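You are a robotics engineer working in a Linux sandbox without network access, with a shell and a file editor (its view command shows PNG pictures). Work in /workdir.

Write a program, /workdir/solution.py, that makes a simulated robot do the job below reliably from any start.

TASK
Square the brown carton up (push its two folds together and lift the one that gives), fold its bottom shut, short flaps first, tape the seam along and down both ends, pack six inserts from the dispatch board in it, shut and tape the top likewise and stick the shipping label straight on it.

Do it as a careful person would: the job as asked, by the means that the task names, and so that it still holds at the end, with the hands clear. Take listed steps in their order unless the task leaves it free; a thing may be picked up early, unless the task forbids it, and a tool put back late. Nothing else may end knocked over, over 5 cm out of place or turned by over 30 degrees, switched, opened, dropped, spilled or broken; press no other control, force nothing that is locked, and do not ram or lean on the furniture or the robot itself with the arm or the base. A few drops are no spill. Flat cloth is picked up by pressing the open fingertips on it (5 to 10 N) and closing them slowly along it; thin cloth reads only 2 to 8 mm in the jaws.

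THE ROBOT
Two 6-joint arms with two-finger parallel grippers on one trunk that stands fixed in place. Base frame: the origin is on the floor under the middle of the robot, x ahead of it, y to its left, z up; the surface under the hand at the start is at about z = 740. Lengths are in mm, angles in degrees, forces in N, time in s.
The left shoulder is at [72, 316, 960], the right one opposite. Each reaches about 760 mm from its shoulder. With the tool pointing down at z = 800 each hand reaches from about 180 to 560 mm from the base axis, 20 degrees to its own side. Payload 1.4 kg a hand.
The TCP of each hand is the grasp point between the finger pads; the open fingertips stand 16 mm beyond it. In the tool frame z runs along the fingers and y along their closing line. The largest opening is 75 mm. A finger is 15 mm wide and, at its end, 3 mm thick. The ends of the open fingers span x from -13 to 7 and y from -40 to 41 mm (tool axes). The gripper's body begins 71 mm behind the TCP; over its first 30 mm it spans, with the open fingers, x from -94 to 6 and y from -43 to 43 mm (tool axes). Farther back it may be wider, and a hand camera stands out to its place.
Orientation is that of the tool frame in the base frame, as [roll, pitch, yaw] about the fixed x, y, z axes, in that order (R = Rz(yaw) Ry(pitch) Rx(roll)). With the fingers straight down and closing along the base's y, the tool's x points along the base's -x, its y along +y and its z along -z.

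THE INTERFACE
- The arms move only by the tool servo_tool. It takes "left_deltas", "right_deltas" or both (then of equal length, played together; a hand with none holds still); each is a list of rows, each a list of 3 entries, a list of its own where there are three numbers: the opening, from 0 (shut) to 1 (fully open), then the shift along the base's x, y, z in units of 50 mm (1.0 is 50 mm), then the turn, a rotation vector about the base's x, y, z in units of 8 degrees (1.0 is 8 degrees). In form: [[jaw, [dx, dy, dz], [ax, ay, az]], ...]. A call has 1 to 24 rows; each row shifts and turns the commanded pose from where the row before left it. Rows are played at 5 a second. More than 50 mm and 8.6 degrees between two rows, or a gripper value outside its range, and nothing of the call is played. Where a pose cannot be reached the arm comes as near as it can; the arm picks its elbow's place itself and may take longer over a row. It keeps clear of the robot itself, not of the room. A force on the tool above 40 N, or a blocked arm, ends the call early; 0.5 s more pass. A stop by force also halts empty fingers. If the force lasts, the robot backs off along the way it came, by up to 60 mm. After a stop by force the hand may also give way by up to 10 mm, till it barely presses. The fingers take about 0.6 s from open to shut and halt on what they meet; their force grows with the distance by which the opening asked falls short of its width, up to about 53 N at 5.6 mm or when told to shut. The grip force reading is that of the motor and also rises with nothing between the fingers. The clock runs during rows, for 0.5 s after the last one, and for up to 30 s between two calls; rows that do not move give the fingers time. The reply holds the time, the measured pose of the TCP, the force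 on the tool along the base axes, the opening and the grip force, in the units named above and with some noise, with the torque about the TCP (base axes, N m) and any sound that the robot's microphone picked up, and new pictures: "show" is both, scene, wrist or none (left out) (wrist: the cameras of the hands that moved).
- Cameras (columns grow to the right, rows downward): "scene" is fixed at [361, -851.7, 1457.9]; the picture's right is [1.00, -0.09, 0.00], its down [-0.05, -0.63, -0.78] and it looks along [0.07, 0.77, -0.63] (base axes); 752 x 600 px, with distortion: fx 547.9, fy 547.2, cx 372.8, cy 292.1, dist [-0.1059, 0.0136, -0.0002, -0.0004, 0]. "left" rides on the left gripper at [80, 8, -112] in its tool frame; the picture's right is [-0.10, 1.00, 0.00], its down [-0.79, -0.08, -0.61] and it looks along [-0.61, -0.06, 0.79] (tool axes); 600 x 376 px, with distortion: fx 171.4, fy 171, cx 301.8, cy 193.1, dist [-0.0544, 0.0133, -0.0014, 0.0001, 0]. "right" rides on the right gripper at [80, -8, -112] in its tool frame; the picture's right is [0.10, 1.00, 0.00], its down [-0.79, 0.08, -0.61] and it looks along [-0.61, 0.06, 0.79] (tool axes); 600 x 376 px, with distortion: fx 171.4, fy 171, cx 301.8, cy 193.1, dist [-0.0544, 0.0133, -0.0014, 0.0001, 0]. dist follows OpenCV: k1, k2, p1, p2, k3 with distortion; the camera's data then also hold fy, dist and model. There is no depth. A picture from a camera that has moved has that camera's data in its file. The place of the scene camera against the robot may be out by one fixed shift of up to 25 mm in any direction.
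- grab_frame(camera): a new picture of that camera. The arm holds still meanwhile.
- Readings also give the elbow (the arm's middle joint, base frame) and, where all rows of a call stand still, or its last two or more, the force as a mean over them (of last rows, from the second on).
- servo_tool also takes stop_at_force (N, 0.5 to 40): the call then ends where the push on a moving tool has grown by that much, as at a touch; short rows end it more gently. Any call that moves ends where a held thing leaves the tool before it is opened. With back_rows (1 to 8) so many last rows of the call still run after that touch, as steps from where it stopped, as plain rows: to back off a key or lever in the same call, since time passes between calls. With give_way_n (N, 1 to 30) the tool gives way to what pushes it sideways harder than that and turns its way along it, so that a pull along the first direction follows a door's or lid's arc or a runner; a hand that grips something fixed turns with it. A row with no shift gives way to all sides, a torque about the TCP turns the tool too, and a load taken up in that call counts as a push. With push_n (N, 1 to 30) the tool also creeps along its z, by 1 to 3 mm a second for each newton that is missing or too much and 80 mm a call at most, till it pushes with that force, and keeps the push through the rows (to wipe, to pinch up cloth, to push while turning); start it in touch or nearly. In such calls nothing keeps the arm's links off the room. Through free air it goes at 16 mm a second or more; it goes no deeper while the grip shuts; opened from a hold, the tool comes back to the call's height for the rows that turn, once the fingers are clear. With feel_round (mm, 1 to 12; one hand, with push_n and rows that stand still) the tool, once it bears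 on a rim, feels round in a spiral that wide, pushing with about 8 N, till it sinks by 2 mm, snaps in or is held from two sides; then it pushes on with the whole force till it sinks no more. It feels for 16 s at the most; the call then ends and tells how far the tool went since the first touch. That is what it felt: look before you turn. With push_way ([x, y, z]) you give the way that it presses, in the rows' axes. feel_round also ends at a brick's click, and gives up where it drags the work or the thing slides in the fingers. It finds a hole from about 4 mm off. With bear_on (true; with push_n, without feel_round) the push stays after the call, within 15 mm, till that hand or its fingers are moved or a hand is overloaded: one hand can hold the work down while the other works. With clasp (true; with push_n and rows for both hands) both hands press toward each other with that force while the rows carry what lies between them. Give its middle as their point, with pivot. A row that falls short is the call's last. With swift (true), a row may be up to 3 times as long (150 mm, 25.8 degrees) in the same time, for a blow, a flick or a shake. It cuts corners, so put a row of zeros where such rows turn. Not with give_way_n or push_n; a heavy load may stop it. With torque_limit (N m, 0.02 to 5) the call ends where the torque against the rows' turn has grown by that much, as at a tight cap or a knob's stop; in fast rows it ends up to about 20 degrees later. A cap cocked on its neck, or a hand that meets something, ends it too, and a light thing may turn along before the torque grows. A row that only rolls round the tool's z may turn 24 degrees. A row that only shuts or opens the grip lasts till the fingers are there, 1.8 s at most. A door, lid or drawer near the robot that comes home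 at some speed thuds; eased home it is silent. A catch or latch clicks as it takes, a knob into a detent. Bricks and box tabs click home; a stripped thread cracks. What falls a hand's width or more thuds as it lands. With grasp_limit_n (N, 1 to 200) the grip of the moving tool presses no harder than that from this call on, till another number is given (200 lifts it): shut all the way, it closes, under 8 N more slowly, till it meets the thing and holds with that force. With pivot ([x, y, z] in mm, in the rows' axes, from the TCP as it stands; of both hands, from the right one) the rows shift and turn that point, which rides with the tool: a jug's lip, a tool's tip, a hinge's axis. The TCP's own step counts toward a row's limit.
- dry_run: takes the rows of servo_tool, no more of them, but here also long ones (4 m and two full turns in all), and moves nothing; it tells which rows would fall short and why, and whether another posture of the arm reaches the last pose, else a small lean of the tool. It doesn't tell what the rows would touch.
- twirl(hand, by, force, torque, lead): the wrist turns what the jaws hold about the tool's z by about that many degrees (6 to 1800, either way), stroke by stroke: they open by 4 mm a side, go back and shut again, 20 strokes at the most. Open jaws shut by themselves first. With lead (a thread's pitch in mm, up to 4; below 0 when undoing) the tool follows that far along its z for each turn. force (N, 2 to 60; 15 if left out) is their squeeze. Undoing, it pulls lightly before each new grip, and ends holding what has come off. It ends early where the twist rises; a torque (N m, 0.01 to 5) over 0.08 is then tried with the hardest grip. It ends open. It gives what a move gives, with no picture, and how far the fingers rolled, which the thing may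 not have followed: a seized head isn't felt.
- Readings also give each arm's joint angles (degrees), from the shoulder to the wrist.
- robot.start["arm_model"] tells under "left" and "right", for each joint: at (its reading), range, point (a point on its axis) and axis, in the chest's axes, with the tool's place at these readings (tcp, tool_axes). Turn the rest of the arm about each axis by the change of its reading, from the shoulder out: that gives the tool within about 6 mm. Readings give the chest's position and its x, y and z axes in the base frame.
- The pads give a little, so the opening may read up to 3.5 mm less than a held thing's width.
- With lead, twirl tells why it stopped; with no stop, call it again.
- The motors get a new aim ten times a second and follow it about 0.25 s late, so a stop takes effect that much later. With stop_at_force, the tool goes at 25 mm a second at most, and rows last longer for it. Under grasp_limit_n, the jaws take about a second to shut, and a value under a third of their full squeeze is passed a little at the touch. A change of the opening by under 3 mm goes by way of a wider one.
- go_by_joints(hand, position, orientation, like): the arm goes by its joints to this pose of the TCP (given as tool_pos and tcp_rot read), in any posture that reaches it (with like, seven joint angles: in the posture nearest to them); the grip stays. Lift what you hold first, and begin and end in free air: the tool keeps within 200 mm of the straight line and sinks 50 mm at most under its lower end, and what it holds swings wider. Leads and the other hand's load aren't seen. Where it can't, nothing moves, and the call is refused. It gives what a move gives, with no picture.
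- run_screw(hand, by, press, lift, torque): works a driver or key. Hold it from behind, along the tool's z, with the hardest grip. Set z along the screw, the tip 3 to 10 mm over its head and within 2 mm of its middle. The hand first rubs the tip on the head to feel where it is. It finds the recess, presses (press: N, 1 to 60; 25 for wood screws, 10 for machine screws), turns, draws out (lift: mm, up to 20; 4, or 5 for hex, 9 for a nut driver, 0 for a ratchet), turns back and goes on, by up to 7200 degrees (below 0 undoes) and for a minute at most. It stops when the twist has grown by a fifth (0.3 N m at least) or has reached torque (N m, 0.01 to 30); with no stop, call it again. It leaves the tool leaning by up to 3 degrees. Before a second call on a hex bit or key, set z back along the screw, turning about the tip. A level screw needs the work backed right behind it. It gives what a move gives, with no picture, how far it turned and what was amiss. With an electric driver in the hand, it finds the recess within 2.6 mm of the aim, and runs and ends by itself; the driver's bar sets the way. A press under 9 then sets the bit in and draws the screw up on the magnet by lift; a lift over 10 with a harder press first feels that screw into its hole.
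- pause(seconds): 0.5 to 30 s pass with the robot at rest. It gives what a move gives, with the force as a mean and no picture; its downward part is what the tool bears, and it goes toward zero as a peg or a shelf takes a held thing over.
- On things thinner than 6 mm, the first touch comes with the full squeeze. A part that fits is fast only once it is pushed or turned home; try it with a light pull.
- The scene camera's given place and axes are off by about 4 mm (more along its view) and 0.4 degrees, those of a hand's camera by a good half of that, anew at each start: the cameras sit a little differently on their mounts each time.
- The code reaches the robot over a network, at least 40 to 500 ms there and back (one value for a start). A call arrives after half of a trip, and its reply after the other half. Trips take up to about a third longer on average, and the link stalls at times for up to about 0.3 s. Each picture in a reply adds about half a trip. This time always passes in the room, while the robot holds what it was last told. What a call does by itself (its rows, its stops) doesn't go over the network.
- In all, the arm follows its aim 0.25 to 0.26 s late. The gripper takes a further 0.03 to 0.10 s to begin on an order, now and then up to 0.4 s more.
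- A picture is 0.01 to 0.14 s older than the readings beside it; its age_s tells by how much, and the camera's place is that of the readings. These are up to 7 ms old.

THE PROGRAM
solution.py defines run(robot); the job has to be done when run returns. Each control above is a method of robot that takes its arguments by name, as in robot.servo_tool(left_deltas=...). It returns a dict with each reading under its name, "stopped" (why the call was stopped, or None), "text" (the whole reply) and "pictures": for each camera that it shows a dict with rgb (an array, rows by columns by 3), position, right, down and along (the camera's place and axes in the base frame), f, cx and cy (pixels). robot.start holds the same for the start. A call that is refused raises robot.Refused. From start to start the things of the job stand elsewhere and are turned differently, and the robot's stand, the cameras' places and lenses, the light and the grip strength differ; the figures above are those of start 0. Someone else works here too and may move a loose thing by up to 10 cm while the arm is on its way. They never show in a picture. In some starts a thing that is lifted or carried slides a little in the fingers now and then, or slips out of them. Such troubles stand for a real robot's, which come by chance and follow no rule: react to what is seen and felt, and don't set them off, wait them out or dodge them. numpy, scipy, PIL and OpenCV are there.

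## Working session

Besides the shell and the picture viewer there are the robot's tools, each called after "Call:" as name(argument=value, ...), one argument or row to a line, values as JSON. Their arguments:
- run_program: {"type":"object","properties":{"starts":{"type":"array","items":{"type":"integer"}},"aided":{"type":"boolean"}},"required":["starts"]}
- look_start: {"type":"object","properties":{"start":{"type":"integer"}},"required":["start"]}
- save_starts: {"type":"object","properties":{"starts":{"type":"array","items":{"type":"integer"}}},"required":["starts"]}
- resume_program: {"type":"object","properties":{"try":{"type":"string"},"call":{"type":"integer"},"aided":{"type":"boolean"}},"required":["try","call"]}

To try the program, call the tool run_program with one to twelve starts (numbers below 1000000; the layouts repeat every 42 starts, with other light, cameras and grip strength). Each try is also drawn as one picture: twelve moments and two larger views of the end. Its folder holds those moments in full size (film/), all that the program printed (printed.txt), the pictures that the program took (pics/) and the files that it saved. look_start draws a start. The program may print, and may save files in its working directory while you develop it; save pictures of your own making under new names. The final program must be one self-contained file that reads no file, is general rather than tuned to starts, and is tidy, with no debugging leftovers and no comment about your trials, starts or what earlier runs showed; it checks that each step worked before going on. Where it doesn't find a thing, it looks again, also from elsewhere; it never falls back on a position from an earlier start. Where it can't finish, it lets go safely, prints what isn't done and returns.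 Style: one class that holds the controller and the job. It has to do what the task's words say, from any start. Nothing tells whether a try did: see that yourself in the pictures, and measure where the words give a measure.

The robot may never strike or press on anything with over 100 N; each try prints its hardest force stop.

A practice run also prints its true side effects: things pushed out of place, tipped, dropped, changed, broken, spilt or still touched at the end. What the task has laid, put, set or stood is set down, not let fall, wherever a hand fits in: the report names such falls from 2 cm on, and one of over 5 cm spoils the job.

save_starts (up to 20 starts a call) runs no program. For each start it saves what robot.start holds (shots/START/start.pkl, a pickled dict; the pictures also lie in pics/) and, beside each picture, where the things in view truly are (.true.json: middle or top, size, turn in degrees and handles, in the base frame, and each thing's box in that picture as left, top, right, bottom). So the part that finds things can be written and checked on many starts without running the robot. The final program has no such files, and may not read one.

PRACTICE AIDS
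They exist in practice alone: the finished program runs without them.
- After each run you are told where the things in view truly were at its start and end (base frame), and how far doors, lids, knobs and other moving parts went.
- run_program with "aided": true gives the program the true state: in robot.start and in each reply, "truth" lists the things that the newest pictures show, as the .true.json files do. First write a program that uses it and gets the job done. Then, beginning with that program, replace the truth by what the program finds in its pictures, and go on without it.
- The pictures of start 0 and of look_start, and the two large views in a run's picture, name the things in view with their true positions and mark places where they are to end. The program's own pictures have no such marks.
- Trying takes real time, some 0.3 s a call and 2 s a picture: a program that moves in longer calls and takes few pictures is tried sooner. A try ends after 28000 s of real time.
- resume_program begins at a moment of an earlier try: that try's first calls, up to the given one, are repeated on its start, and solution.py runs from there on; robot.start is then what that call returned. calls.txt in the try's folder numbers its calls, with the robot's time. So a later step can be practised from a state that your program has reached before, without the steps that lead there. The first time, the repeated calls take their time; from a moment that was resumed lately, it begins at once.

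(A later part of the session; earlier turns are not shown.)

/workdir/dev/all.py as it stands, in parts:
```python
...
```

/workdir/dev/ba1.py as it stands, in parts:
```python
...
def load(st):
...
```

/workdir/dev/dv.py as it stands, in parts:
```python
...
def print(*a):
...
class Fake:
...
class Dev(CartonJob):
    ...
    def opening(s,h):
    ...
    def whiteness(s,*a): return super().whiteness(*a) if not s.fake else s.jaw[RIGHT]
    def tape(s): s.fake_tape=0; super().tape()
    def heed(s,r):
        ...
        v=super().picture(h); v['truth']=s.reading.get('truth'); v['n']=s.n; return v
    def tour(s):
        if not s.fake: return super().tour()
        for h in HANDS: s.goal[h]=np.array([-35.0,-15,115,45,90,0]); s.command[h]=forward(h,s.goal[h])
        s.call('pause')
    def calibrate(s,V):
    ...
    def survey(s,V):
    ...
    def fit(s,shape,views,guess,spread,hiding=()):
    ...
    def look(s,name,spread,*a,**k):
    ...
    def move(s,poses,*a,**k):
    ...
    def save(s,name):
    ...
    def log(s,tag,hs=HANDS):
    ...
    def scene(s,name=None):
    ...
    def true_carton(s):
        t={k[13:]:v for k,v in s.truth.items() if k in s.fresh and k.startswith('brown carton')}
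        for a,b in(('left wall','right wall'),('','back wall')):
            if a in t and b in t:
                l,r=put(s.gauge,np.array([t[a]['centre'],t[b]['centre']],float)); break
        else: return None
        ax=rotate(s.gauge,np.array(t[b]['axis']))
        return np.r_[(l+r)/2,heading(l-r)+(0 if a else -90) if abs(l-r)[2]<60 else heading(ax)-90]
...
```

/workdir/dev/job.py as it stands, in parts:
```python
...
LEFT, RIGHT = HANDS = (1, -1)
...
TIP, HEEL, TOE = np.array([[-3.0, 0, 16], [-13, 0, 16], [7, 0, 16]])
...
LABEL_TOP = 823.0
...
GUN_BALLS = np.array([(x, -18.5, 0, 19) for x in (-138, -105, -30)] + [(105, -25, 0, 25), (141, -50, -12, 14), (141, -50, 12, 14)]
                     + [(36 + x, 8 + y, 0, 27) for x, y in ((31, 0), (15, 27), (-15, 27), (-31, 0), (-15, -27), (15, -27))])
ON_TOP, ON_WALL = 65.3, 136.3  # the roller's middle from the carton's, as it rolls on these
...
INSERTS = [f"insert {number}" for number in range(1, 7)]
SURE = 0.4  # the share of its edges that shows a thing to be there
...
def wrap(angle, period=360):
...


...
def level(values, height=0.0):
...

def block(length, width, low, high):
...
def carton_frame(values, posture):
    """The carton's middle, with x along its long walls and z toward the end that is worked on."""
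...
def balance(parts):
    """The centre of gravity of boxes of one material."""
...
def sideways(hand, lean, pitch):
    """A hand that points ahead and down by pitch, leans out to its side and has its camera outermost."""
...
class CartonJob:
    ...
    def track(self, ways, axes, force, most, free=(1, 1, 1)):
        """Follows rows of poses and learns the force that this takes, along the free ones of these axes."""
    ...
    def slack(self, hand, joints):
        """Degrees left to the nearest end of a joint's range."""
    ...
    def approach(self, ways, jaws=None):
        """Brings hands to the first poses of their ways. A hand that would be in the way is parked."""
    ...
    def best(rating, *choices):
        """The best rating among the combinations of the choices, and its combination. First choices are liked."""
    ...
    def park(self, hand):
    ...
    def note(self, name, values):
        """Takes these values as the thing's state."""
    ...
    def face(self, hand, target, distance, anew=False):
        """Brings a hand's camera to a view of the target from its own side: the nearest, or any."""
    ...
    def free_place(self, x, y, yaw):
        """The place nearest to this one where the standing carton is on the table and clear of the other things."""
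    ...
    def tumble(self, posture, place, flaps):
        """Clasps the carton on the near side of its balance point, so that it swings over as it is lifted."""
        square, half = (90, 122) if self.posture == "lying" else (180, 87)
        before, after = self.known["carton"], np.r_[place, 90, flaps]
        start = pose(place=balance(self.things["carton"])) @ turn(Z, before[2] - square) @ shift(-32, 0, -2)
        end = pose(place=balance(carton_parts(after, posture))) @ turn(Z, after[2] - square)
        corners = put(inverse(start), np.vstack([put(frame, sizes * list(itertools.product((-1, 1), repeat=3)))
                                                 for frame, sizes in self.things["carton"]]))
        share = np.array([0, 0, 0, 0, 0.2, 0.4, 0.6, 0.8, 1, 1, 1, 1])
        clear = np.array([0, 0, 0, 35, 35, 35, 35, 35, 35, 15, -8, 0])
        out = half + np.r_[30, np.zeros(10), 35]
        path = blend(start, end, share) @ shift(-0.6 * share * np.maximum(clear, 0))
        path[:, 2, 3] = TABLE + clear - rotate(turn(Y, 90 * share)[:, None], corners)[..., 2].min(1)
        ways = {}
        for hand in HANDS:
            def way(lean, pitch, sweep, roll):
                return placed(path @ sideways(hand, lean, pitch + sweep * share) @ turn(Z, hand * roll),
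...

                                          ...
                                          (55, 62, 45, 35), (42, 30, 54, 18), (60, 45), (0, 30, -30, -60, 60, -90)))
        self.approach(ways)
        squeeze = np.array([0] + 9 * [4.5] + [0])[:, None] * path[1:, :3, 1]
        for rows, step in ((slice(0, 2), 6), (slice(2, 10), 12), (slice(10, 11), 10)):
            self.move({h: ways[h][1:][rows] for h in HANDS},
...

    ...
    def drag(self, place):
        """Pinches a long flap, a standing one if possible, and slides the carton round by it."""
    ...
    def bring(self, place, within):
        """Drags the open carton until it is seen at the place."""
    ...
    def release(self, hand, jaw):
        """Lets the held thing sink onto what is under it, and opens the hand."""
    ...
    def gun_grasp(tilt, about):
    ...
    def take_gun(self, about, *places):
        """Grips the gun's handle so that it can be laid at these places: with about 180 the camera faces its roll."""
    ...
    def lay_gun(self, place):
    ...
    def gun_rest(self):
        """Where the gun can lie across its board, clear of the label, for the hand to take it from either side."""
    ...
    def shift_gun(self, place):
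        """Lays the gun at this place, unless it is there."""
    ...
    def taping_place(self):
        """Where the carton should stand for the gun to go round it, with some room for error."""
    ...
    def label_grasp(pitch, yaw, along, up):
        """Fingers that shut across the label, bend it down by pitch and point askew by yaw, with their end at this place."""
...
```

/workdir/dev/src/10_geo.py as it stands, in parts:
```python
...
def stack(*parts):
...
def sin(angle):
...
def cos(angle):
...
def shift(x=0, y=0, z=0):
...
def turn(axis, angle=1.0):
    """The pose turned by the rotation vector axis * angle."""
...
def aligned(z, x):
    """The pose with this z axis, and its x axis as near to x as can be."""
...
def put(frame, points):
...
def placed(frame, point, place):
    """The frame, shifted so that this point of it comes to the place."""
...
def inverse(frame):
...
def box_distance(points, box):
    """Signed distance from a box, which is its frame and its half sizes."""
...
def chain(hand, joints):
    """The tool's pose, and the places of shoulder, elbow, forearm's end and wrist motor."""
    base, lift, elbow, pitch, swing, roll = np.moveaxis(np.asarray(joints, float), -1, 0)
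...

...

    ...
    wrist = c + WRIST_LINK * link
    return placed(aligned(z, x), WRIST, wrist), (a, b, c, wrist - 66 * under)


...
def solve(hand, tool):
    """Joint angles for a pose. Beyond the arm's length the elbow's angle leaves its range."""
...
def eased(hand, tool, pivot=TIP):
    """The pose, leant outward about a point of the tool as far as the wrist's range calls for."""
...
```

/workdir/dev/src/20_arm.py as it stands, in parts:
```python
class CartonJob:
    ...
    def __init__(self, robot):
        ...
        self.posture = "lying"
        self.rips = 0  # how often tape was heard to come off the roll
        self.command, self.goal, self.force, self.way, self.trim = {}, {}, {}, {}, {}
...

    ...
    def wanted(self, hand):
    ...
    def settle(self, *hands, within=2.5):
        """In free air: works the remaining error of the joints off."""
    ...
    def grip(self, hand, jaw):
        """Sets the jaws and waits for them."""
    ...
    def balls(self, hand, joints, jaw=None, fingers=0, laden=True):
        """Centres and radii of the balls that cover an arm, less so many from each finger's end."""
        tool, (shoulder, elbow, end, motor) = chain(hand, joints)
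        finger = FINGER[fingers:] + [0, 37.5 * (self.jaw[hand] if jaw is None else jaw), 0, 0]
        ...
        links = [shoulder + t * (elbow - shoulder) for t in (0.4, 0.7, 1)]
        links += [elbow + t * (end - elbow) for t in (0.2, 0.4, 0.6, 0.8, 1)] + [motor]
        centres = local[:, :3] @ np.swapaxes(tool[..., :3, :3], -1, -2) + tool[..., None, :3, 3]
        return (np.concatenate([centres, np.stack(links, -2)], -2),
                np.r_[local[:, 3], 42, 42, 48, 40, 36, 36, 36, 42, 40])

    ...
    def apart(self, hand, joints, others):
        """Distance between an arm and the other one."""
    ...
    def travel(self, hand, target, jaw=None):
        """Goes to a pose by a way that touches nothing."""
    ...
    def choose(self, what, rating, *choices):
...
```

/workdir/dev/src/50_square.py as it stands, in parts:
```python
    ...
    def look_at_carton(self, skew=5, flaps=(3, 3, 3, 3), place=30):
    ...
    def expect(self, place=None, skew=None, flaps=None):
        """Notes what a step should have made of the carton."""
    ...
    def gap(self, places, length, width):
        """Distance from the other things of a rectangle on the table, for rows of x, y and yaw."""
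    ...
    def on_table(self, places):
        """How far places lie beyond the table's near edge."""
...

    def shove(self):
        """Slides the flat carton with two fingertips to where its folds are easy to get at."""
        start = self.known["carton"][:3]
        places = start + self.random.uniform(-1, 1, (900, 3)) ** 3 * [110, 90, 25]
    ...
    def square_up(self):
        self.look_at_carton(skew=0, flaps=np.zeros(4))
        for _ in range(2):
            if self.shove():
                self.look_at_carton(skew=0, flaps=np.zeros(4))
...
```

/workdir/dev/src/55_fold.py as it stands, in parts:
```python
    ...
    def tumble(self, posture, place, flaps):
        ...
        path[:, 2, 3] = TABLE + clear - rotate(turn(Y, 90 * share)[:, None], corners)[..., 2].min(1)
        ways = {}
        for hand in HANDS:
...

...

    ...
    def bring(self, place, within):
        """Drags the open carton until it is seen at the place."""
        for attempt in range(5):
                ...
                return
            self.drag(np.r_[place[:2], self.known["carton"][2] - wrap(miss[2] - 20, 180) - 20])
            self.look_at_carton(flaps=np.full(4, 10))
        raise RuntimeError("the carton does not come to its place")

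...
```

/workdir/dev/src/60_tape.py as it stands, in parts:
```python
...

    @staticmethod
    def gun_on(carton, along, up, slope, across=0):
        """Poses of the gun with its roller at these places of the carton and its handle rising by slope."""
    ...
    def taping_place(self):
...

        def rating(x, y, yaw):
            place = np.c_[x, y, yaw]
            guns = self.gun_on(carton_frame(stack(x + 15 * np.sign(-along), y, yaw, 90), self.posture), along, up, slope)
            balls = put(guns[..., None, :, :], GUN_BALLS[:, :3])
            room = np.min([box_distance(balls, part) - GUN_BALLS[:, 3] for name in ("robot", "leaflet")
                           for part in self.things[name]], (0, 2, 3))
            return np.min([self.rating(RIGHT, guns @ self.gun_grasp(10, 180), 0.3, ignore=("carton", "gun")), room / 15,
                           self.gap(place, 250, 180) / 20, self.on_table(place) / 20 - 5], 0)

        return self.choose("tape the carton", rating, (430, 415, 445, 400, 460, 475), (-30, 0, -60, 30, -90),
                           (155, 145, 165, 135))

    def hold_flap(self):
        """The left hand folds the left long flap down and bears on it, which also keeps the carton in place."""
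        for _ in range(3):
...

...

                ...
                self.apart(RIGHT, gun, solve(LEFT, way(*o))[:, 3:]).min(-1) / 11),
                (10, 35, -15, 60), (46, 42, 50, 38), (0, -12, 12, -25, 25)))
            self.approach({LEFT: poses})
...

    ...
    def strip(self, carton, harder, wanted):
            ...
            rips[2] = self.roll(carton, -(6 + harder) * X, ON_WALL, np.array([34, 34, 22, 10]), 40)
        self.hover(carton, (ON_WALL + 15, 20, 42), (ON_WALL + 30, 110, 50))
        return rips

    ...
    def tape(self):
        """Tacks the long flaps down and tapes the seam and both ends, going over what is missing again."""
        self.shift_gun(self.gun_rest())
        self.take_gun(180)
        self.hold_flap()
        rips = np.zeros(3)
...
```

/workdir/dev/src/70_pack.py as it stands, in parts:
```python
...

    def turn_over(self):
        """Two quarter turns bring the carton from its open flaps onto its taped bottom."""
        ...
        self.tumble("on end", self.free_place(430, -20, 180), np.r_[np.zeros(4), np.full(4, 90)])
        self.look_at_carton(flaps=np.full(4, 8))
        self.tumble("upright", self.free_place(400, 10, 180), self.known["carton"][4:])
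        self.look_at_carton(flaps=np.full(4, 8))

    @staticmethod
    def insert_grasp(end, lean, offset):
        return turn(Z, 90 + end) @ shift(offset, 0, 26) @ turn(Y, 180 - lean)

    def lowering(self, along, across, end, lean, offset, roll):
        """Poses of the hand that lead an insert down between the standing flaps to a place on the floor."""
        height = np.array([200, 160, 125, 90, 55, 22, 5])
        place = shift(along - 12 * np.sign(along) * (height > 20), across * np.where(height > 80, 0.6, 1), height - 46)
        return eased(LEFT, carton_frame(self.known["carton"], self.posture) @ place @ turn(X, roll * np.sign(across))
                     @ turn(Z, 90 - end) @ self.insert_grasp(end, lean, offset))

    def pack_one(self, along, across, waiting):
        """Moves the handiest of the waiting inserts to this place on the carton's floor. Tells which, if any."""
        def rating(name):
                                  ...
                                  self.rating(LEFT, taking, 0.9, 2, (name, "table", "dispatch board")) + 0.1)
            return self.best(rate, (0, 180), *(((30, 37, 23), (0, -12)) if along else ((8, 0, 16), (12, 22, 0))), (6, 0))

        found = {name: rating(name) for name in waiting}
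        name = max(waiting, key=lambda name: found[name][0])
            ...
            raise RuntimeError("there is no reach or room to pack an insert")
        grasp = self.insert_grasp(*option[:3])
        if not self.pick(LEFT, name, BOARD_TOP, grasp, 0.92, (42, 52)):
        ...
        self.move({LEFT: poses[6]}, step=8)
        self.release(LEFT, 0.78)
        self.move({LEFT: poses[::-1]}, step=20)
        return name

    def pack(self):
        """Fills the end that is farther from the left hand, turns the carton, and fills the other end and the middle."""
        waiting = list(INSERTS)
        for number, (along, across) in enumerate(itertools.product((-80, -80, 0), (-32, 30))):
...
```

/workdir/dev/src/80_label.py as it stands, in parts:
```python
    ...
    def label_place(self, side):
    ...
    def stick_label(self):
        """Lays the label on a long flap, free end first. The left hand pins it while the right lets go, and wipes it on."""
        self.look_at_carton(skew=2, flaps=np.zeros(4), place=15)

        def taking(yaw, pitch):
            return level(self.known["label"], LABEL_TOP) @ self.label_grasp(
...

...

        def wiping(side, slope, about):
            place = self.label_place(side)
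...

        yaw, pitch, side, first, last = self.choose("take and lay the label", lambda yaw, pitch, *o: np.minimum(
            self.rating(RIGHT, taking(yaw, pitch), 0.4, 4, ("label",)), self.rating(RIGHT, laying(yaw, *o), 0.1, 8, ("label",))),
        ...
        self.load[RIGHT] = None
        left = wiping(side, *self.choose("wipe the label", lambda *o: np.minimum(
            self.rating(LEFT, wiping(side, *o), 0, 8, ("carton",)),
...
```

```bash
cd /workdir; python3 - <<'E'
def sub(p,*pairs):
    s=open(p).read()
    for a,b in pairs:
        assert a in s,(p,a)
        s=s.replace(a,b)
    open(p,'w').write(s)
sub('dev/src/10_geo.py',
 ('the places of shoulder, elbow, forearm\'s end and wrist motor','the places of shoulder, elbow, forearm\'s crook and end, and wrist motor'),
 ('(a, b, c, wrist - 66 * under)','(a, b, c - 245 * along(90 - lift - elbow), c, wrist - 66 * under)'))
sub('dev/src/20_arm.py',
 ('tool, (shoulder, elbow, end, motor)','tool, (shoulder, elbow, crook, end, motor)'),
 ('[elbow + t * (end - elbow) for t in (0.2, 0.4, 0.6, 0.8, 1)]','[crook + t * (end - crook) for t in (0.2, 0.4, 0.6, 0.8, 1)]'),
 ('42, 42, 48, 40, 36, 36, 36, 42, 40','45, 50, 64, 52, 40, 36, 36, 42, 40'),
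 ('        self.rips = 0','        self.home = None  # where the tape gun belongs\n        self.packed = []\n        self.rips = 0'))
s=open('dev/src/60_tape.py').read()
a=s.index('        def rating(x, y, yaw):'); b=s.index('    def hold_flap')
s=s[:a]+'''        def rating(x, y, yaw):
            y = y + 6 * (yaw - 155)
            place = np.c_[x, y, yaw]
            guns = self.gun_on(carton_frame(stack(x + 12 * np.sign(-along), y, yaw, 90), self.posture), along, up, slope)
            balls = put(guns[..., None, :, :], GUN_BALLS[:, :3])
            room = np.min([box_distance(balls, part) - GUN_BALLS[:, 3] for name in ("robot", "leaflet")
                           for part in self.things[name]], (0, 2, 3))
            return np.min([self.rating(RIGHT, guns @ self.gun_grasp(10, 180), 0.3, ignore=("carton", "gun")), room / 15,
                           self.gap(place, 250, 180) / 20, self.on_table(place) / 20 - 5], 0)

        x, y, yaw = self.choose("tape the carton", rating, (430, 415, 445, 400, 460, 475, 490), (-30, -10, -60), (155, 145, 163))
        return np.array([x, y + 6 * (yaw - 155), yaw])

'''+s[b:]
open('dev/src/60_tape.py','w').write(s)
sub('dev/src/60_tape.py',
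 ('(10, 35, -15, 60), (46, 42, 50, 38), (0, -12, 12, -25, 25)','(35, 10, 60, -15), (46, 42, 50), (12, 0, 25, -12)'),
 ('''        self.shift_gun(self.gun_rest())
        self.take_gun(180)
''','''        if not self.load[RIGHT]:
            self.shift_gun(self.gun_rest())
            self.take_gun(180)
'''),
 ('(ON_WALL + 30, 110, 50))','(ON_WALL + 25, 90, 48))'))

s=open('dev/src/70_pack.py').read()
a=s.index('    def turn_over'); b=s.index('    @staticmethod\n    def insert_grasp')
s=s[:a]+'''    def stand_up(self):
        self.look_at_carton()
        if self.posture == "lying":
            self.tumble("on flaps", self.free_place(410, -40, 90), np.zeros(8))

    def turn_over(self):
        """Two quarter turns bring the carton from its open flaps onto its taped bottom."""
        if self.posture == "on flaps":
            self.look_at_carton()
            self.tumble("on end", self.free_place(430, -20, 180), np.r_[np.zeros(4), np.full(4, 90)])
        if self.posture == "on end":
            self.look_at_carton(flaps=np.full(4, 8))
            self.tumble("upright", self.free_place(400, 10, 180), self.known["carton"][4:])

'''+s[b:]
s=s.replace("(height > 20)","(height > 30)")
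a=s.index('        found = {name: rating'); b=s.index('        grasp = self.insert_grasp(*option[:3])')
s=s[:a]+'''        found = {name: rating(name) for name in INSERTS if name not in self.packed}
        name = max(found, key=lambda name: min(found[name][0], 0.4) + np.hypot(*self.known[name][:2] - (60, 300)) / 2000)
        worth, option = found[name]
        print("   choose pack", along, across, name, option, round(worth, 2))  # DEBUG
        if worth < -0.3:
            raise RuntimeError("there is no reach or room to pack an insert")
'''+s[b:]
s=s.replace('''def pack_one(self, along, across, waiting):
        """Moves the handiest of the waiting inserts to this place on the carton's floor. Tells which, if any."""''','''def pack_one(self, along, across):
        """Moves the farthest of the handy inserts to this place on the carton's floor."""''')
s=s.replace("(((30, 37, 23), (0, -12)) if along else ((8, 0, 16), (12, 22, 0))), (6, 0))","(((30, 37, 23), (-12, 0)) if along else ((8, 0, 16, 25, 33), (12, 22, 0))), (6, 0))")
s=s.replace("            return None\n","            return\n")
s=s.replace('''        self.release(LEFT, 0.78)
        self.move({LEFT: poses[::-1]}, step=20)
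        return name
''','''        self.release(LEFT, 0.78)
        self.packed.append(name)
        self.move({LEFT: poses[::-1]}, step=20)
''')
a=s.index('        waiting = list(INSERTS)')
s=s[:a]+'''        self.look_at_carton(flaps=np.full(4, 8))
        places = list(itertools.product((-85, -85, 0), (-32, 30)))
        for _ in range(14):
            count = len(self.packed)
            if count == len(places):
                return
            if count == 2 and self.known["carton"][2] > 135:
                self.drag(self.free_place(405, -5, 270))
                self.look_at_carton(flaps=np.full(4, 8))
            else:
                self.bring(self.free_place(*((400, 10, 180) if count < 2 else (405, -5, 90))), 35)
                self.pack_one(*places[count])
        raise RuntimeError("the inserts cannot be taken")
'''
open('dev/src/70_pack.py','w').write(s)

s=open('dev/src/80_label.py').read()
a=s.index('        def wiping('); b=s.index('        yaw, pitch, side, first, last')
s=s[:a]+'''        def pressing(side, slope, about):
            place = self.label_place(side)
            along = np.r_[20, np.repeat([20, 36, 51, 5, -10, -24, -38, -51], 3)]
            tool = place @ turn(Z, about) @ aligned(stack(0, -cos(slope), -sin(slope)), Y)
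            return eased(LEFT, placed(tool, TOE, put(place, stack(0, along, np.r_[45, np.tile([12, 0, 12], 8)]))), TOE)

'''+s[b:]
a=s.index('        left = wiping(')
s=s[:a]+'''        left = pressing(side, *self.choose("press the label", lambda *o: np.minimum(
            self.rating(LEFT, pressing(side, *o), 0, 8, ("carton",)),
            self.apart(RIGHT, self.goal[RIGHT], solve(LEFT, pressing(side, *o))[:, :3]).min(-1) / 20),
            (75, 65, 85), (0, 20, -20, 40, -40)))
        self.travel(LEFT, left[0], 0)
        self.settle(LEFT)
        for row in range(2, len(left), 3):
            self.move({LEFT: left[[row - 1, row, row]]}, {LEFT: np.outer((0, 0, -7), Z)}, step=12)
            if row == 2:
                self.grip(RIGHT, 0.2)
                self.move({RIGHT: right[7:]}, step=8)
                self.park(RIGHT)
            self.move({LEFT: left[row:row + 2]}, step=12, rest=False)
        self.move({LEFT: left[0]})

    def check_label(self):
        views = [self.face(hand, balance(self.things["carton"]), 330) for hand in HANDS]
        self.look("carton", np.r_[15, 15, 5, np.zeros(9)], views=views)
        carton, top = self.known["carton"], self.label_place(0)[2, 3]
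        values, found = self.fit(block(114, 76, top, top + 1), views, carton[:3], (60, 60, 20))
        print("   label", put(inverse(level(carton)), np.r_[values[:2], 0]), values[2] - carton[2], round(found, 2))  # DEBUG
        if found < SURE or abs(values[2] - carton[2]) > 8:
            raise RuntimeError("the label is not seen to lie straight on the carton")
'''
s=s.replace("and wipes it on.","and presses it on all along.")
open('dev/src/80_label.py','w').write(s)

open('dev/src/90_run.py','w').write('''
    # ---------------------------------------------------------------- the job

    def find_things(self):
        views = self.tour()
        self.calibrate(views)
        self.survey(views)
        self.home = self.known["gun"]

    def put_gun_back(self):
        if self.load[RIGHT] and self.load[RIGHT][0]:
            self.lay_gun(self.gun_rest())
        if self.home is not None:
            self.shift_gun(self.home)

    def withdraw(self):
        """Takes the hands off the work. A hand keeps what it carries."""
        for hand in HANDS:
            with contextlib.suppress(RuntimeError, self.robot.Refused):
                tool = self.wanted(hand)
                if self.load[hand] and self.load[hand][0] and self.opening(hand) < 8:
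                    self.load[hand], self.point[hand] = None, TIP
                if not self.load[hand] and 1 < self.opening(hand) < 8:
                    self.grip(hand, 0.4)
                back = 0 if self.load[hand] else 25
                if tool[2, 3] < 1000:
                    self.move({hand: [tool, eased(hand, shift(z=50) @ tool @ shift(z=-back))]}, step=15)
        for hand in sorted(HANDS, key=lambda h: -self.tool(h)[2, 3]):
            with contextlib.suppress(RuntimeError, self.robot.Refused):
                self.park(hand)

    def manage(self, what, step):
        """Tries a step up to three times. Tells whether it worked."""
        for _ in range(3):
            try:
                step()
                return True
            except (RuntimeError, self.robot.Refused) as trouble:
                print(f"Trying to {what}: {trouble}.")
                self.withdraw()
        return False

    def steps(self):
        return [("find the things on the bench", self.find_things), ("square the carton up", self.square_up),
                ("stand it up", self.stand_up), ("fold its bottom shut", self.fold_shut), ("tape the bottom", self.tape),
                ("turn it over", self.turn_over), ("pack the inserts", self.pack), ("fold its top shut", self.fold_shut),
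                ("tape the top", self.tape), ("put the tape gun back", self.put_gun_back),
                ("stick the label on", self.stick_label), ("confirm the label", self.check_label)]

    def run(self):
        steps = self.steps()
        while steps and self.manage(*steps[0]):
            print("Done:", steps.pop(0)[0])
        if steps:
            print("Not done:", ", ".join(what for what, _ in steps))
            self.manage("put the tape gun back", self.put_gun_back)
        self.withdraw()
''')
sub('dev/src/50_square.py',
 ('''        self.look_at_carton(skew=0, flaps=np.zeros(4))
        for _ in range(2):
            if self.shove():''','''        self.look_at_carton(skew=35 * (self.known["carton"][3] > 3), flaps=np.zeros(4))
        for _ in range(2):
            if self.known["carton"][3] < 10 and self.shove():'''))
sub('dev/dv.py',
 ("    def tape(s):","""    def manage(s,what,step):
        def f():
            try: step()
            except Exception:
                print('FAIL',what,'>'.join(f'{f.name}:{f.lineno}' for f in traceback.extract_tb(sys.exc_info()[2])[1:6]),sys.exc_info()[1]); s.log('at'); s.scene(f'fail{s.n:04}'); raise
        s.save('s%02d'%s.step_no); s.step_no+=1
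        return super().manage(what,f)
    def steps(s): return super().steps()[s.step_no:s.last_step]
    step_no=0; last_step=None
    def tape(s):"""),
 ("    def tour(s):","    def check_label(s):\n        if not s.fake: super().check_label()\n    def tour(s):"))
E
bash dev/build
cat > solution.py <<'E'
import sys; sys.path.insert(0,'/workdir/dev')
from dv import *
@guarded
def run(c): c.run()
E
time (bash dev/fake 21 | grep -Ev "in hand|look|glance"| cut -c1-200 | tail -70)
```

```text
   choose slide the carton [115.  25.  85.] 1.06
   choose slide the carton [115.  25.  70.] 1.04
   choose stop the fold [ 9.  0. 18.  0.] 1.04
   choose lift the fold [ 16.   0. -15.   0.] 1.03
   span 416 390
   choose stop the edge [55.  0.  0.] 1.04
   choose bend the carton [  0. -10.] 1.03
Done: square the carton up
   choose turn the carton over [ 55.  42.  60. -90.] 1.04
   choose turn the carton over [ 55.  42.  45. -60.] 1.03
Done: stand it up
   choose fold a short flap [88.] 1.04
   choose fold a short flap [88.] 1.02
   choose tape the carton [430. -30. 155.] 1.04
   choose drag 1 [  0.  35.  50. 180.] 1.05
   choose fold a long flap [58. 45.] 1.02
   choose fold a long flap [58. 55.] 1.03
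   choose tape the carton [430. -30. 155.] 1.04
   choose hold the flap [60. 46. 12.] 1.02
   choose fold a long flap [58. 55.] 1.05
   choose tape the carton [430. -30. 155.] 1.04
Done: fold its bottom shut
   choose take the tape gun [20.  0.] 1.06
   choose take the tape gun [ 10. 180.] 1.03
   choose hold the flap [35. 46. 12.] 1.02
   rips [3. 0. 3.]
Done: tape the bottom
   choose turn the carton over [ 55.  42.  60. -30.] 1.03
   choose turn the carton over [ 45.  54.  45. -90.] 0.94
   choose turn the carton over [55. 42. 60.  0.] 1.02
   choose turn the carton over [55. 42. 60.  0.] 1.0
Done: turn it over
   choose pack -85 -32 insert 4 [180.  37. -12.   6.] 0.57
   choose pack -85 30 insert 2 [180.  37. -12.   6.] 0.68
   choose drag -1 [  2. -35. -50.   0.] 1.06
   choose pack -85 -32 insert 3 [180.  37. -12.   6.] 0.51
   choose pack -85 30 insert 6 [180.  37. -12.   6.] 0.65
   choose pack 0 -32 insert 1 [180.   0.  22.   0.] 0.31
   choose pack 0 30 insert 5 [180.   8.  12.   6.] 0.34
Done: pack the inserts
   choose fold a short flap [88.] 1.05
   choose fold a short flap [88.] 1.05
   choose drag -1 [  0.   0. -20.   0.] 1.03
   choose turn a long flap [ 70.  98. 180.] 0.49
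   choose hold the short flaps [ 45.   8. -10.] 0.43
   choose tape the carton [490. -30. 155.] 1.03
   choose drag 1 [  0.  35.  38. 180.] 1.06
   choose hold the flap [35. 46. 12.] 1.03
   choose fold a long flap [58. 55.] 1.04
   choose tape the carton [490. -30. 155.] 1.03
Done: fold its top shut
   choose take the tape gun [ 10. 180.] 1.03
   choose hold the flap [35. 46. 12.] 1.03
   rips [3. 0. 3.]
Done: tape the top
   choose take the tape gun [20.  0.] 1.06
Done: put the tape gun back
   choose take and lay the label [-52.  38.   1.  40.  52.] -0.17
FAIL stick the label on stick_label:1678>choose:606 there is no reach or room to take and lay the label
[510] at t=666 | l p[400.1  76.2 975.2] e[0. 0. 0.] F[0. 0. 0.] o2 q[ 24.   4. 105.  35.  73.  16.] | r p[ 426.2 -135.4  949.4] e[0. 0. 0.] F[0. 0. 0.] o21 q[ 15.  11. 101.  42.  64. -30.]
Trying to stick the label on: there is no reach or room to take and lay the label.
   choose take and lay the label [-52.  38.   1.  40.  52.] -0.17
FAIL stick the label on stick_label:1678>choose:606 there is no reach or room to take and lay the label
[519] at t=682 | l p[432.9 120.6 974.6] e[0. 0. 0.] F[0. 0. 0.] o2 q[10. 13. 99. 39. 54. 10.] | r p[ 404.5 -146.3  977.9] e[0. 0. 0.] F[0. 0. 0.] o21 q[ 10.  -0. 111.  36.  64.  15.]
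Trying to stick the label on: there is no reach or room to take and lay the label.
   choose take and lay the label [-52.  38.   1.  40.  52.] -0.17
FAIL stick the label on stick_label:1678>choose:606 there is no reach or room to take and lay the label
[528] at t=696 | l p[422.2  96.9 962. ] e[0. 0. 0.] F[0. 0. 0.] o2 q[ 15.  10. 104.  33.  60.  16.] | r p[ 410.7 -168.6  973.1] e[0. 0. 0.] F[0. 0. 0.] o21 q[  3.   2. 111.  35.  55.  11.]
Trying to stick the label on: there is no reach or room to take and lay the label.
Not done: stick the label on, confirm the label
real	0m29.443s
user	0m27.772s
sys	0m1.044s
```

```bash
cd /workdir; cat > /tmp/s3.py <<'E'
import sys; sys.path.insert(0,'/workdir/dev')
from dv import *
for n,place in ((21,(490,-30,155)),(2,(490,-30,155)),(21,(475,-90,145)),(21,(475,-10,155))):
  c=Dev(Fake(n)); c.tour(); c.survey(None); c.posture='upright'; c.note('carton',np.r_[place,90,8*[90]])
  def taking(yaw,pitch,ab): return level(c.known["label"], LABEL_TOP) @ c.label_grasp(pitch, yaw, -41 - np.array([45, 26, 0, 25, 35]), np.array([42, 18, 0, 18, 90]))@turn(Z,ab)
  def laying(yaw,ab,side,first,last,d,al):
    chord = first + 12 + (-5 - first) * np.array([0, 0, 0.2, 0.4, 0.6, 0.8, 1, 1, 1])
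    back, up = np.array([[0, 0, 0, 0, 0, 0, 0, 35, 45], [35, 0, 0, 0, 0, 0, 0, 25, 70]])
    return carton_frame(c.known["carton"], c.posture) @ shift(al, 40 * side, 53) @ turn(Z, d) @ c.label_grasp(first + (last - first) * np.array([0, 0, 0.2, 0.4, 0.6, 0.8, 1, 1, 1]), yaw,57 - 98 * cos(chord) - back, 98 * sin(chord) + up)@turn(Z,ab)
  out=[]
  for yaw,ab in itertools.product((-62,-52,-42,-25,0,20,35),(0,180)):
    r,o=c.best(lambda p:c.rating(RIGHT,taking(yaw,p,ab),0.4,4,('label',)),(38,30,45,22))
    if r<0.1: continue
    for d,al in itertools.product((-90,90),(0,30)):
      r2,o2=c.best(lambda *o:c.rating(RIGHT,laying(yaw,ab,*o,d,al),0.1,8,('label',)),(1,-1),(40,32,47,25),(45,52,38,30))
      out.append((round(min(r,r2),2),yaw,ab,round(r,2),o,d,al,round(r2,2),o2))
  out.sort(key=lambda r:-r[0]); print(n,place)
  for r in out[:6]: print('  ',*r)
E
python3 /tmp/s3.py
```

```text
21 (490, -30, 155)
   0.51 0 180 0.51 [22.] 90 0 1.04 [ 1. 40. 45.]
   0.51 0 180 0.51 [22.] 90 30 1.03 [ 1. 40. 45.]
   0.37 -52 0 0.37 [45.] -90 30 1.03 [ 1. 40. 52.]
   -0.17 -52 0 0.37 [45.] -90 0 -0.17 [ 1. 40. 52.]
   -0.42 35 0 0.81 [38.] 90 0 -0.42 [ 1. 40. 30.]
   -0.67 35 0 0.81 [38.] 90 30 -0.67 [ 1. 40. 30.]
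2 (490, -30, 155)
   0.37 -52 0 0.37 [45.] -90 30 1.03 [ 1. 40. 52.]
   -0.17 -52 0 0.37 [45.] -90 0 -0.17 [ 1. 40. 52.]
   -0.81 -42 0 1.03 [38.] -90 30 -0.81 [ 1. 40. 52.]
   -1.33 20 0 1.04 [38.] 90 0 -1.33 [ 1. 40. 30.]
   -1.42 -42 0 1.03 [38.] -90 0 -1.42 [ 1. 40. 52.]
   -1.7 -25 180 0.49 [30.] -90 30 -1.7 [ 1. 40. 52.]
21 (475, -90, 145)
   1.02 -42 0 1.03 [38.] -90 30 1.02 [ 1. 40. 52.]
   0.51 0 180 0.51 [22.] 90 0 1.03 [ 1. 40. 45.]
   0.51 0 180 0.51 [22.] 90 30 1.02 [ 1. 40. 45.]
   0.37 -52 0 0.37 [45.] -90 0 1.03 [ 1. 40. 45.]
   0.37 -52 0 0.37 [45.] -90 30 1.03 [ 1. 40. 45.]
   0.36 -42 0 1.03 [38.] -90 0 0.36 [ 1. 40. 52.]
21 (475, -10, 155)
   0.51 0 180 0.51 [22.] 90 0 1.03 [ 1. 40. 45.]
   0.51 0 180 0.51 [22.] 90 30 1.02 [ 1. 40. 45.]
   0.37 -52 0 0.37 [45.] -90 0 1.03 [ 1. 40. 52.]
   0.37 -52 0 0.37 [45.] -90 30 1.03 [ 1. 40. 45.]
   -0.18 -42 0 1.03 [38.] -90 30 -0.18 [ 1. 40. 52.]
   -0.62 35 0 0.81 [38.] 90 0 -0.62 [ 1. 40. 30.]
```

```bash
cd /workdir; cat > /tmp/s3.py <<'E'
import sys; sys.path.insert(0,'/workdir/dev')
from dv import *
c=Dev(Fake(21)); c.tour(); c.survey(None); c.posture='upright'
def laying(yaw,side,first,last):
    chord = first + 12 + (-5 - first) * np.array([0, 0, 0.2, 0.4, 0.6, 0.8, 1, 1, 1])
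    back, up = np.array([[0, 0, 0, 0, 0, 0, 0, 35, 45], [35, 0, 0, 0, 0, 0, 0, 25, 70]])
    return c.label_place(side) @ c.label_grasp(first + (last - first) * np.array([0, 0, 0.2, 0.4, 0.6, 0.8, 1, 1, 1]), yaw,57 - 98 * cos(chord) - back, 98 * sin(chord) + up)
for x,y in ((490,-30),(460,-30),(430,-30)):
  for psi in (100,110,120,130,140,150):
    c.note('carton',np.r_[x,y,psi,90,8*[90]]); print(x,y,psi,[(round(c.slack(RIGHT,solve(RIGHT,laying(yaw,1,40,45))).min()),round(c.room(RIGHT,solve(RIGHT,laying(yaw,1,40,45)),0.1,8).min())) for yaw in (-52,-42,-32,-20)])
E
python3 /tmp/s3.py
```

```text
490 -30 100 [(34, 21), (42, 27), (47, 32), (43, 36)]
490 -30 110 [(40, 21), (44, 27), (40, 32), (34, 36)]
490 -30 120 [(39, 21), (36, 27), (35, 32), (12, 36)]
490 -30 130 [(31, 21), (31, 27), (19, 32), (-15, 36)]
490 -30 140 [(25, 21), (20, 27), (-15, 32), (-30, 38)]
490 -30 150 [(20, 21), (-18, 27), (-31, 37), (-44, 36)]
460 -30 100 [(27, 21), (35, 27), (46, 32), (43, 36)]
460 -30 110 [(33, 21), (43, 27), (41, 32), (38, 36)]
460 -30 120 [(39, 21), (36, 27), (36, 32), (20, 36)]
460 -30 130 [(31, 21), (31, 27), (27, 32), (-7, 36)]
460 -30 140 [(25, 21), (27, 27), (-2, 32), (-23, 36)]
460 -30 150 [(21, 21), (-10, 27), (-21, 32), (-35, 36)]
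430 -30 100 [(20, 21), (28, 27), (38, 32), (43, 36)]
430 -30 110 [(26, 21), (36, 27), (41, 32), (39, 36)]
430 -30 120 [(34, 21), (37, 27), (36, 32), (25, 36)]
430 -30 130 [(31, 21), (31, 27), (31, 32), (5, 36)]
430 -30 140 [(26, 21), (27, 27), (10, 32), (-23, 36)]
430 -30 150 [(21, 21), (8, 27), (-20, 32), (-32, 36)]
```

```bash
cd /workdir; python3 - <<'E'
def sub(p,*pairs):
    s=open(p).read()
    for a,b in pairs:
        assert a in s,(p,a)
        s=s.replace(a,b)
    open(p,'w').write(s)
s=open('dev/src/50_square.py').read()
a=s.index('    def shove('); b=s.index('        start = self.known["carton"][:3]')
s=s[:a]+'''    def slide(self, place):
        """Slides the flat or the shut carton with two fingertips pressed on it."""
        path = level(np.linspace(self.known["carton"][:3], place, 7))
        height, spans, press = (752, (115, 80), 4) if self.posture == "lying" else (TABLE + 106, (85, 60), 6)
        ways = {}
        for hand in HANDS:
            def way(along, lean, pitch):
                return placed(sideways(hand, lean, pitch), HEEL, put(path, stack(hand * along, 0, height)))
            ways[hand] = way(*self.choose("slide the carton", lambda *o: self.rating(
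                hand, way(*o), 0, ignore=("table", "carton")), spans, (25, 40, 10), (85, 70, 55, 40)))
        self.approach({h: shift(z=50) @ ways[h] for h in HANDS})
        self.move({h: ways[h][0] for h in HANDS}, step=12)
        self.track({h: ways[h][np.r_[0:7, 6, 6]] for h in HANDS}, dict.fromkeys(HANDS, level(np.zeros((9, 3)))),
                   -press * Z, 7, free=(1, 1, 0))
        self.move({h: [ways[h][-1], shift(z=50) @ ways[h][-1]] for h in HANDS})
        self.expect(place)

    def shove(self):
        """Brings the flat carton to where its folds are easy to get at. Tells whether it had to."""
'''+s[b:]
a=s.index('        ways = {}',s.index('    def shove(')); b=s.index('        return True',a)
s=s[:a]+'        self.slide(path[-1])\n'+s[b:]
open('dev/src/50_square.py','w').write(s)
sub('dev/src/55_fold.py',
('''"""Drags the open carton until it is seen at the place."""''','''"""Moves the carton until it is seen at the place."""'''),
('''            self.drag(np.r_[place[:2], self.known["carton"][2] - wrap(miss[2] - 20, 180) - 20])
            self.look_at_carton(flaps=np.full(4, 10))''','''            shut = self.known["carton"][[4, 6]].min() > 85
            (self.slide if shut else self.drag)(np.r_[place[:2], self.known["carton"][2] - wrap(miss[2] - 20, 180) - 20])
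            self.look_at_carton(flaps=np.full(4, 0 if shut else 10))'''))
sub('dev/src/80_label.py',
('''place=15)
''','''place=15)
        self.bring(self.free_place(455, -30, 122), 36)
'''))
E
bash dev/build; time python3 dev/all.py "
c.home=c.known['gun']
for w,f in c.steps()[1:]: f()" 0.15
```

```text
1:  !! the right hand cannot reach its work @stick_label:1667>bring:1286>slide:984
2:  lift the fold [ 9. 0. -15. 0.] 0.01;  pack 0 -32 insert 3 [ 0. 8. 22. 6.] -0.02;  pack 0 30 insert 4 [ 0. 8. 22. 6.] -0.06;  turn a long flap [ 60. 98. 180.] -0.11
3:  !! the right hand cannot reach its work @stick_label:1667>bring:1286>slide:984
10:  take the tape gun [ 3. 180.] -0.86 !! there is no reach or room to take the tape gun @tape:55>tape:1527>take_gun:1354
17:  lift the fold [ 9. 0. -15. 0.] -0.01 !! the right hand cannot reach its work @stick_label:1667>bring:1286>slide:984
18:  turn a long flap [ 60. 98. 180.] -0.13
22:  drag -1 [ 0. -70. -50. 0.] -0.67 !! the right hand cannot reach its work @fold_shut:1307>bring:1286>drag:1215
23:  !! the right hand cannot reach its work @square_up:1117>lift_fold:1070>move:105
35:  pack -85 30 insert 3 [ 0. 37. -12. 6.] -0.45 !! there is no reach or room to pack an insert @pack:1624>pack_one:1591
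40:  turn a long flap [ 60. 98. 180.] 0.12
41:  lift the fold [ 9. 0. -15. -20.] -0.04 !! the right hand cannot reach its work @stick_label:1667>bring:1286>slide:984
{'': 14, '  !! the right hand cannot reach its wor': 19}
real	9m37.015s
user	17m46.143s
sys	0m23.785s
```

```bash
cd /workdir; python3 - <<'E'
def sub(p,*pairs):
    s=open(p).read()
    for a,b in pairs:
        assert a in s,(p,a)
        s=s.replace(a,b)
    open(p,'w').write(s)
sub('dev/src/50_square.py',
('''                return placed(sideways(hand, lean, pitch), HEEL, put(path, stack(hand * along, 0, height)))
''','''                return placed(sideways(hand, lean, pitch), HEEL, put(
                    path[np.r_[0, 0:7, 6]], stack(hand * along, 0, height + np.r_[45, np.zeros(7), 45])))
'''),
('''        self.approach({h: shift(z=50) @ ways[h] for h in HANDS})
        self.move({h: ways[h][0] for h in HANDS}, step=12)
        self.track({h: ways[h][np.r_[0:7, 6, 6]] for h''','''        self.approach(ways)
        self.move({h: ways[h][1] for h in HANDS}, step=12)
        self.track({h: ways[h][np.r_[1:8, 7, 7]] for h'''),
('self.move({h: [ways[h][-1], shift(z=50) @ ways[h][-1]] for h in HANDS})','self.move({h: ways[h][7:] for h in HANDS})'),
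('(85, 70, 55, 40)))','(85, 70, 55, 40, 28)))'))
E
bash dev/build; cat > /tmp/s4.py <<'E'
import sys; sys.path.insert(0,'/workdir/dev')
from dv import *
import dv
for n in (10,22,23,35,2):
    c=Dev(Fake(n)); c.tour(); c.survey(None); print(n,{k:v[:3].round().tolist() for k,v in c.known.items() if 'insert' not in k or n in(35,2)})
    if n==10: print(c.gun_rest())
    if n==22:
        c.posture='on flaps'; c.note('carton',np.r_[c.free_place(410,-40,90),90,np.zeros(8)]); print(c.known['carton'][:3],c.taping_place()); c.posture='upright'; print(c.free_place(435,-25,90),c.taping_place())
E
python3 /tmp/s4.py; python3 dev/all.py "
c.posture='upright'
for k in INSERTS: del c.things[k]
c.note('carton',np.r_[0,0,0,90,8*[90]]); c.expect(c.taping_place()); c.stick_label()" 0.35 0 1 2 3 4 5 17 22
```

```text
10 {'leaflet': [664.0, -28.0, -5.0], 'taping board': [545.0, -315.0, -90.0], 'gun': [549.0, -246.0, 2.0], 'label': [590.0, -385.0, -90.0], 'dispatch board': [554.0, 416.0, 80.0], 'table edge': [235.0, 0.0, 0.0], 'carton': [517.0, 70.0, 67.0]}
[ 449. -307.  -90.]
22 {'leaflet': [692.0, 71.0, -7.0], 'taping board': [461.0, -306.0, -91.0], 'gun': [466.0, -237.0, 1.0], 'label': [505.0, -377.0, -91.0], 'dispatch board': [410.0, 423.0, 268.0], 'table edge': [235.0, 0.0, 0.0], 'carton': [433.0, 65.0, 96.0]}
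   choose tape the carton [430. -10. 155.] 1.04
[410.2 -19.1  90. ] [430. -10. 155.]
   choose tape the carton [445. -30. 163.] 0.88
[436.9 -19.6  90. ] [445.  18. 163.]
23 {'leaflet': [700.0, -138.0, -4.0], 'taping board': [521.0, -471.0, -86.0], 'gun': [520.0, -402.0, 6.0], 'label': [571.0, -538.0, -86.0], 'dispatch board': [536.0, 310.0, 214.0], 'table edge': [285.0, 0.0, 0.0], 'carton': [465.0, -110.0, 94.0]}
35 {'leaflet': [772.0, -70.0, -5.0], 'taping board': [523.0, -363.0, -92.0], 'gun': [530.0, -295.0, 0.0], 'label': [566.0, -435.0, -92.0], 'dispatch board': [548.0, 379.0, 182.0], 'table edge': [335.0, 0.0, 0.0], 'carton': [512.0, -16.0, 91.0], 'insert 1': [504.0, 480.0, 1.0], 'insert 2': [592.0, 279.0, 0.0], 'insert 3': [585.0, 482.0, 3.0], 'insert 4': [589.0, 381.0, 4.0], 'insert 5': [510.0, 276.0, 3.0], 'insert 6': [507.0, 378.0, 2.0]}
2 {'leaflet': [671.0, -85.0, 4.0], 'taping board': [399.0, -511.0, -91.0], 'gun': [404.0, -442.0, 1.0], 'label': [443.0, -582.0, -91.0], 'dispatch board': [461.0, 247.0, 203.0], 'table edge': [185.0, 0.0, 0.0], 'carton': [338.0, -159.0, 89.0], 'insert 1': [539.0, 170.0, 21.0], 'insert 2': [464.0, 137.0, 24.0], 'insert 3': [424.0, 231.0, 23.0], 'insert 4': [383.0, 324.0, 22.0], 'insert 5': [499.0, 263.0, 25.0], 'insert 6': [458.0, 357.0, 24.0]}
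{'': 8}
```

```bash
cd /workdir; cat > dev/whole <<'E'
cd /workdir; bash dev/build
{ echo 'import os; os.environ["OMP_NUM_THREADS"]=os.environ["OPENBLAS_NUM_THREADS"]="1"'; cat dev/job.py; grep -Ev '^(import job|from job import|job.print=|import os;)' dev/dv.py; echo 'cv2.setNumThreads(1)'; echo '@guarded'; echo 'def run(c): c.run()'; } > solution.py
E
cat > dev/sm <<'E'
cd /workdir/runs; n=$(ls -d */ | tail -1 | cut -c1-3); for d in ${1:-$n}_start*; do echo "# $d: $(grep -c '^Done' $d/log.txt) done; t=$(grep checkpoint $d/log.txt | awk '{printf "%d ", $7}') real $(grep checkpoint $d/log.txt | tail -1 | awk '{print $9}')"; grep -E '^(FAIL|Not done|[A-Za-z]*Error)|label \[|rips|! .*(thud|stop|force|reach|left the|crack|slid)' $d/log.txt | grep -v "look label" | sed 's/  */ /g' | cut -c1-${2:-190} | uniq | head -${3:-12}; done
E
bash dev/whole; python3 -c "
import solution as S, resource
S.run(S.Fake(0)); print(resource.getrusage(0).ru_maxrss/1e3)" | tail -3; free -m | head -2
```

```text
Done: stick the label on
Done: confirm the label
182.28
               total        used        free      shared  buff/cache   available
Mem:            3984         367        3531          13         311        3617
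```

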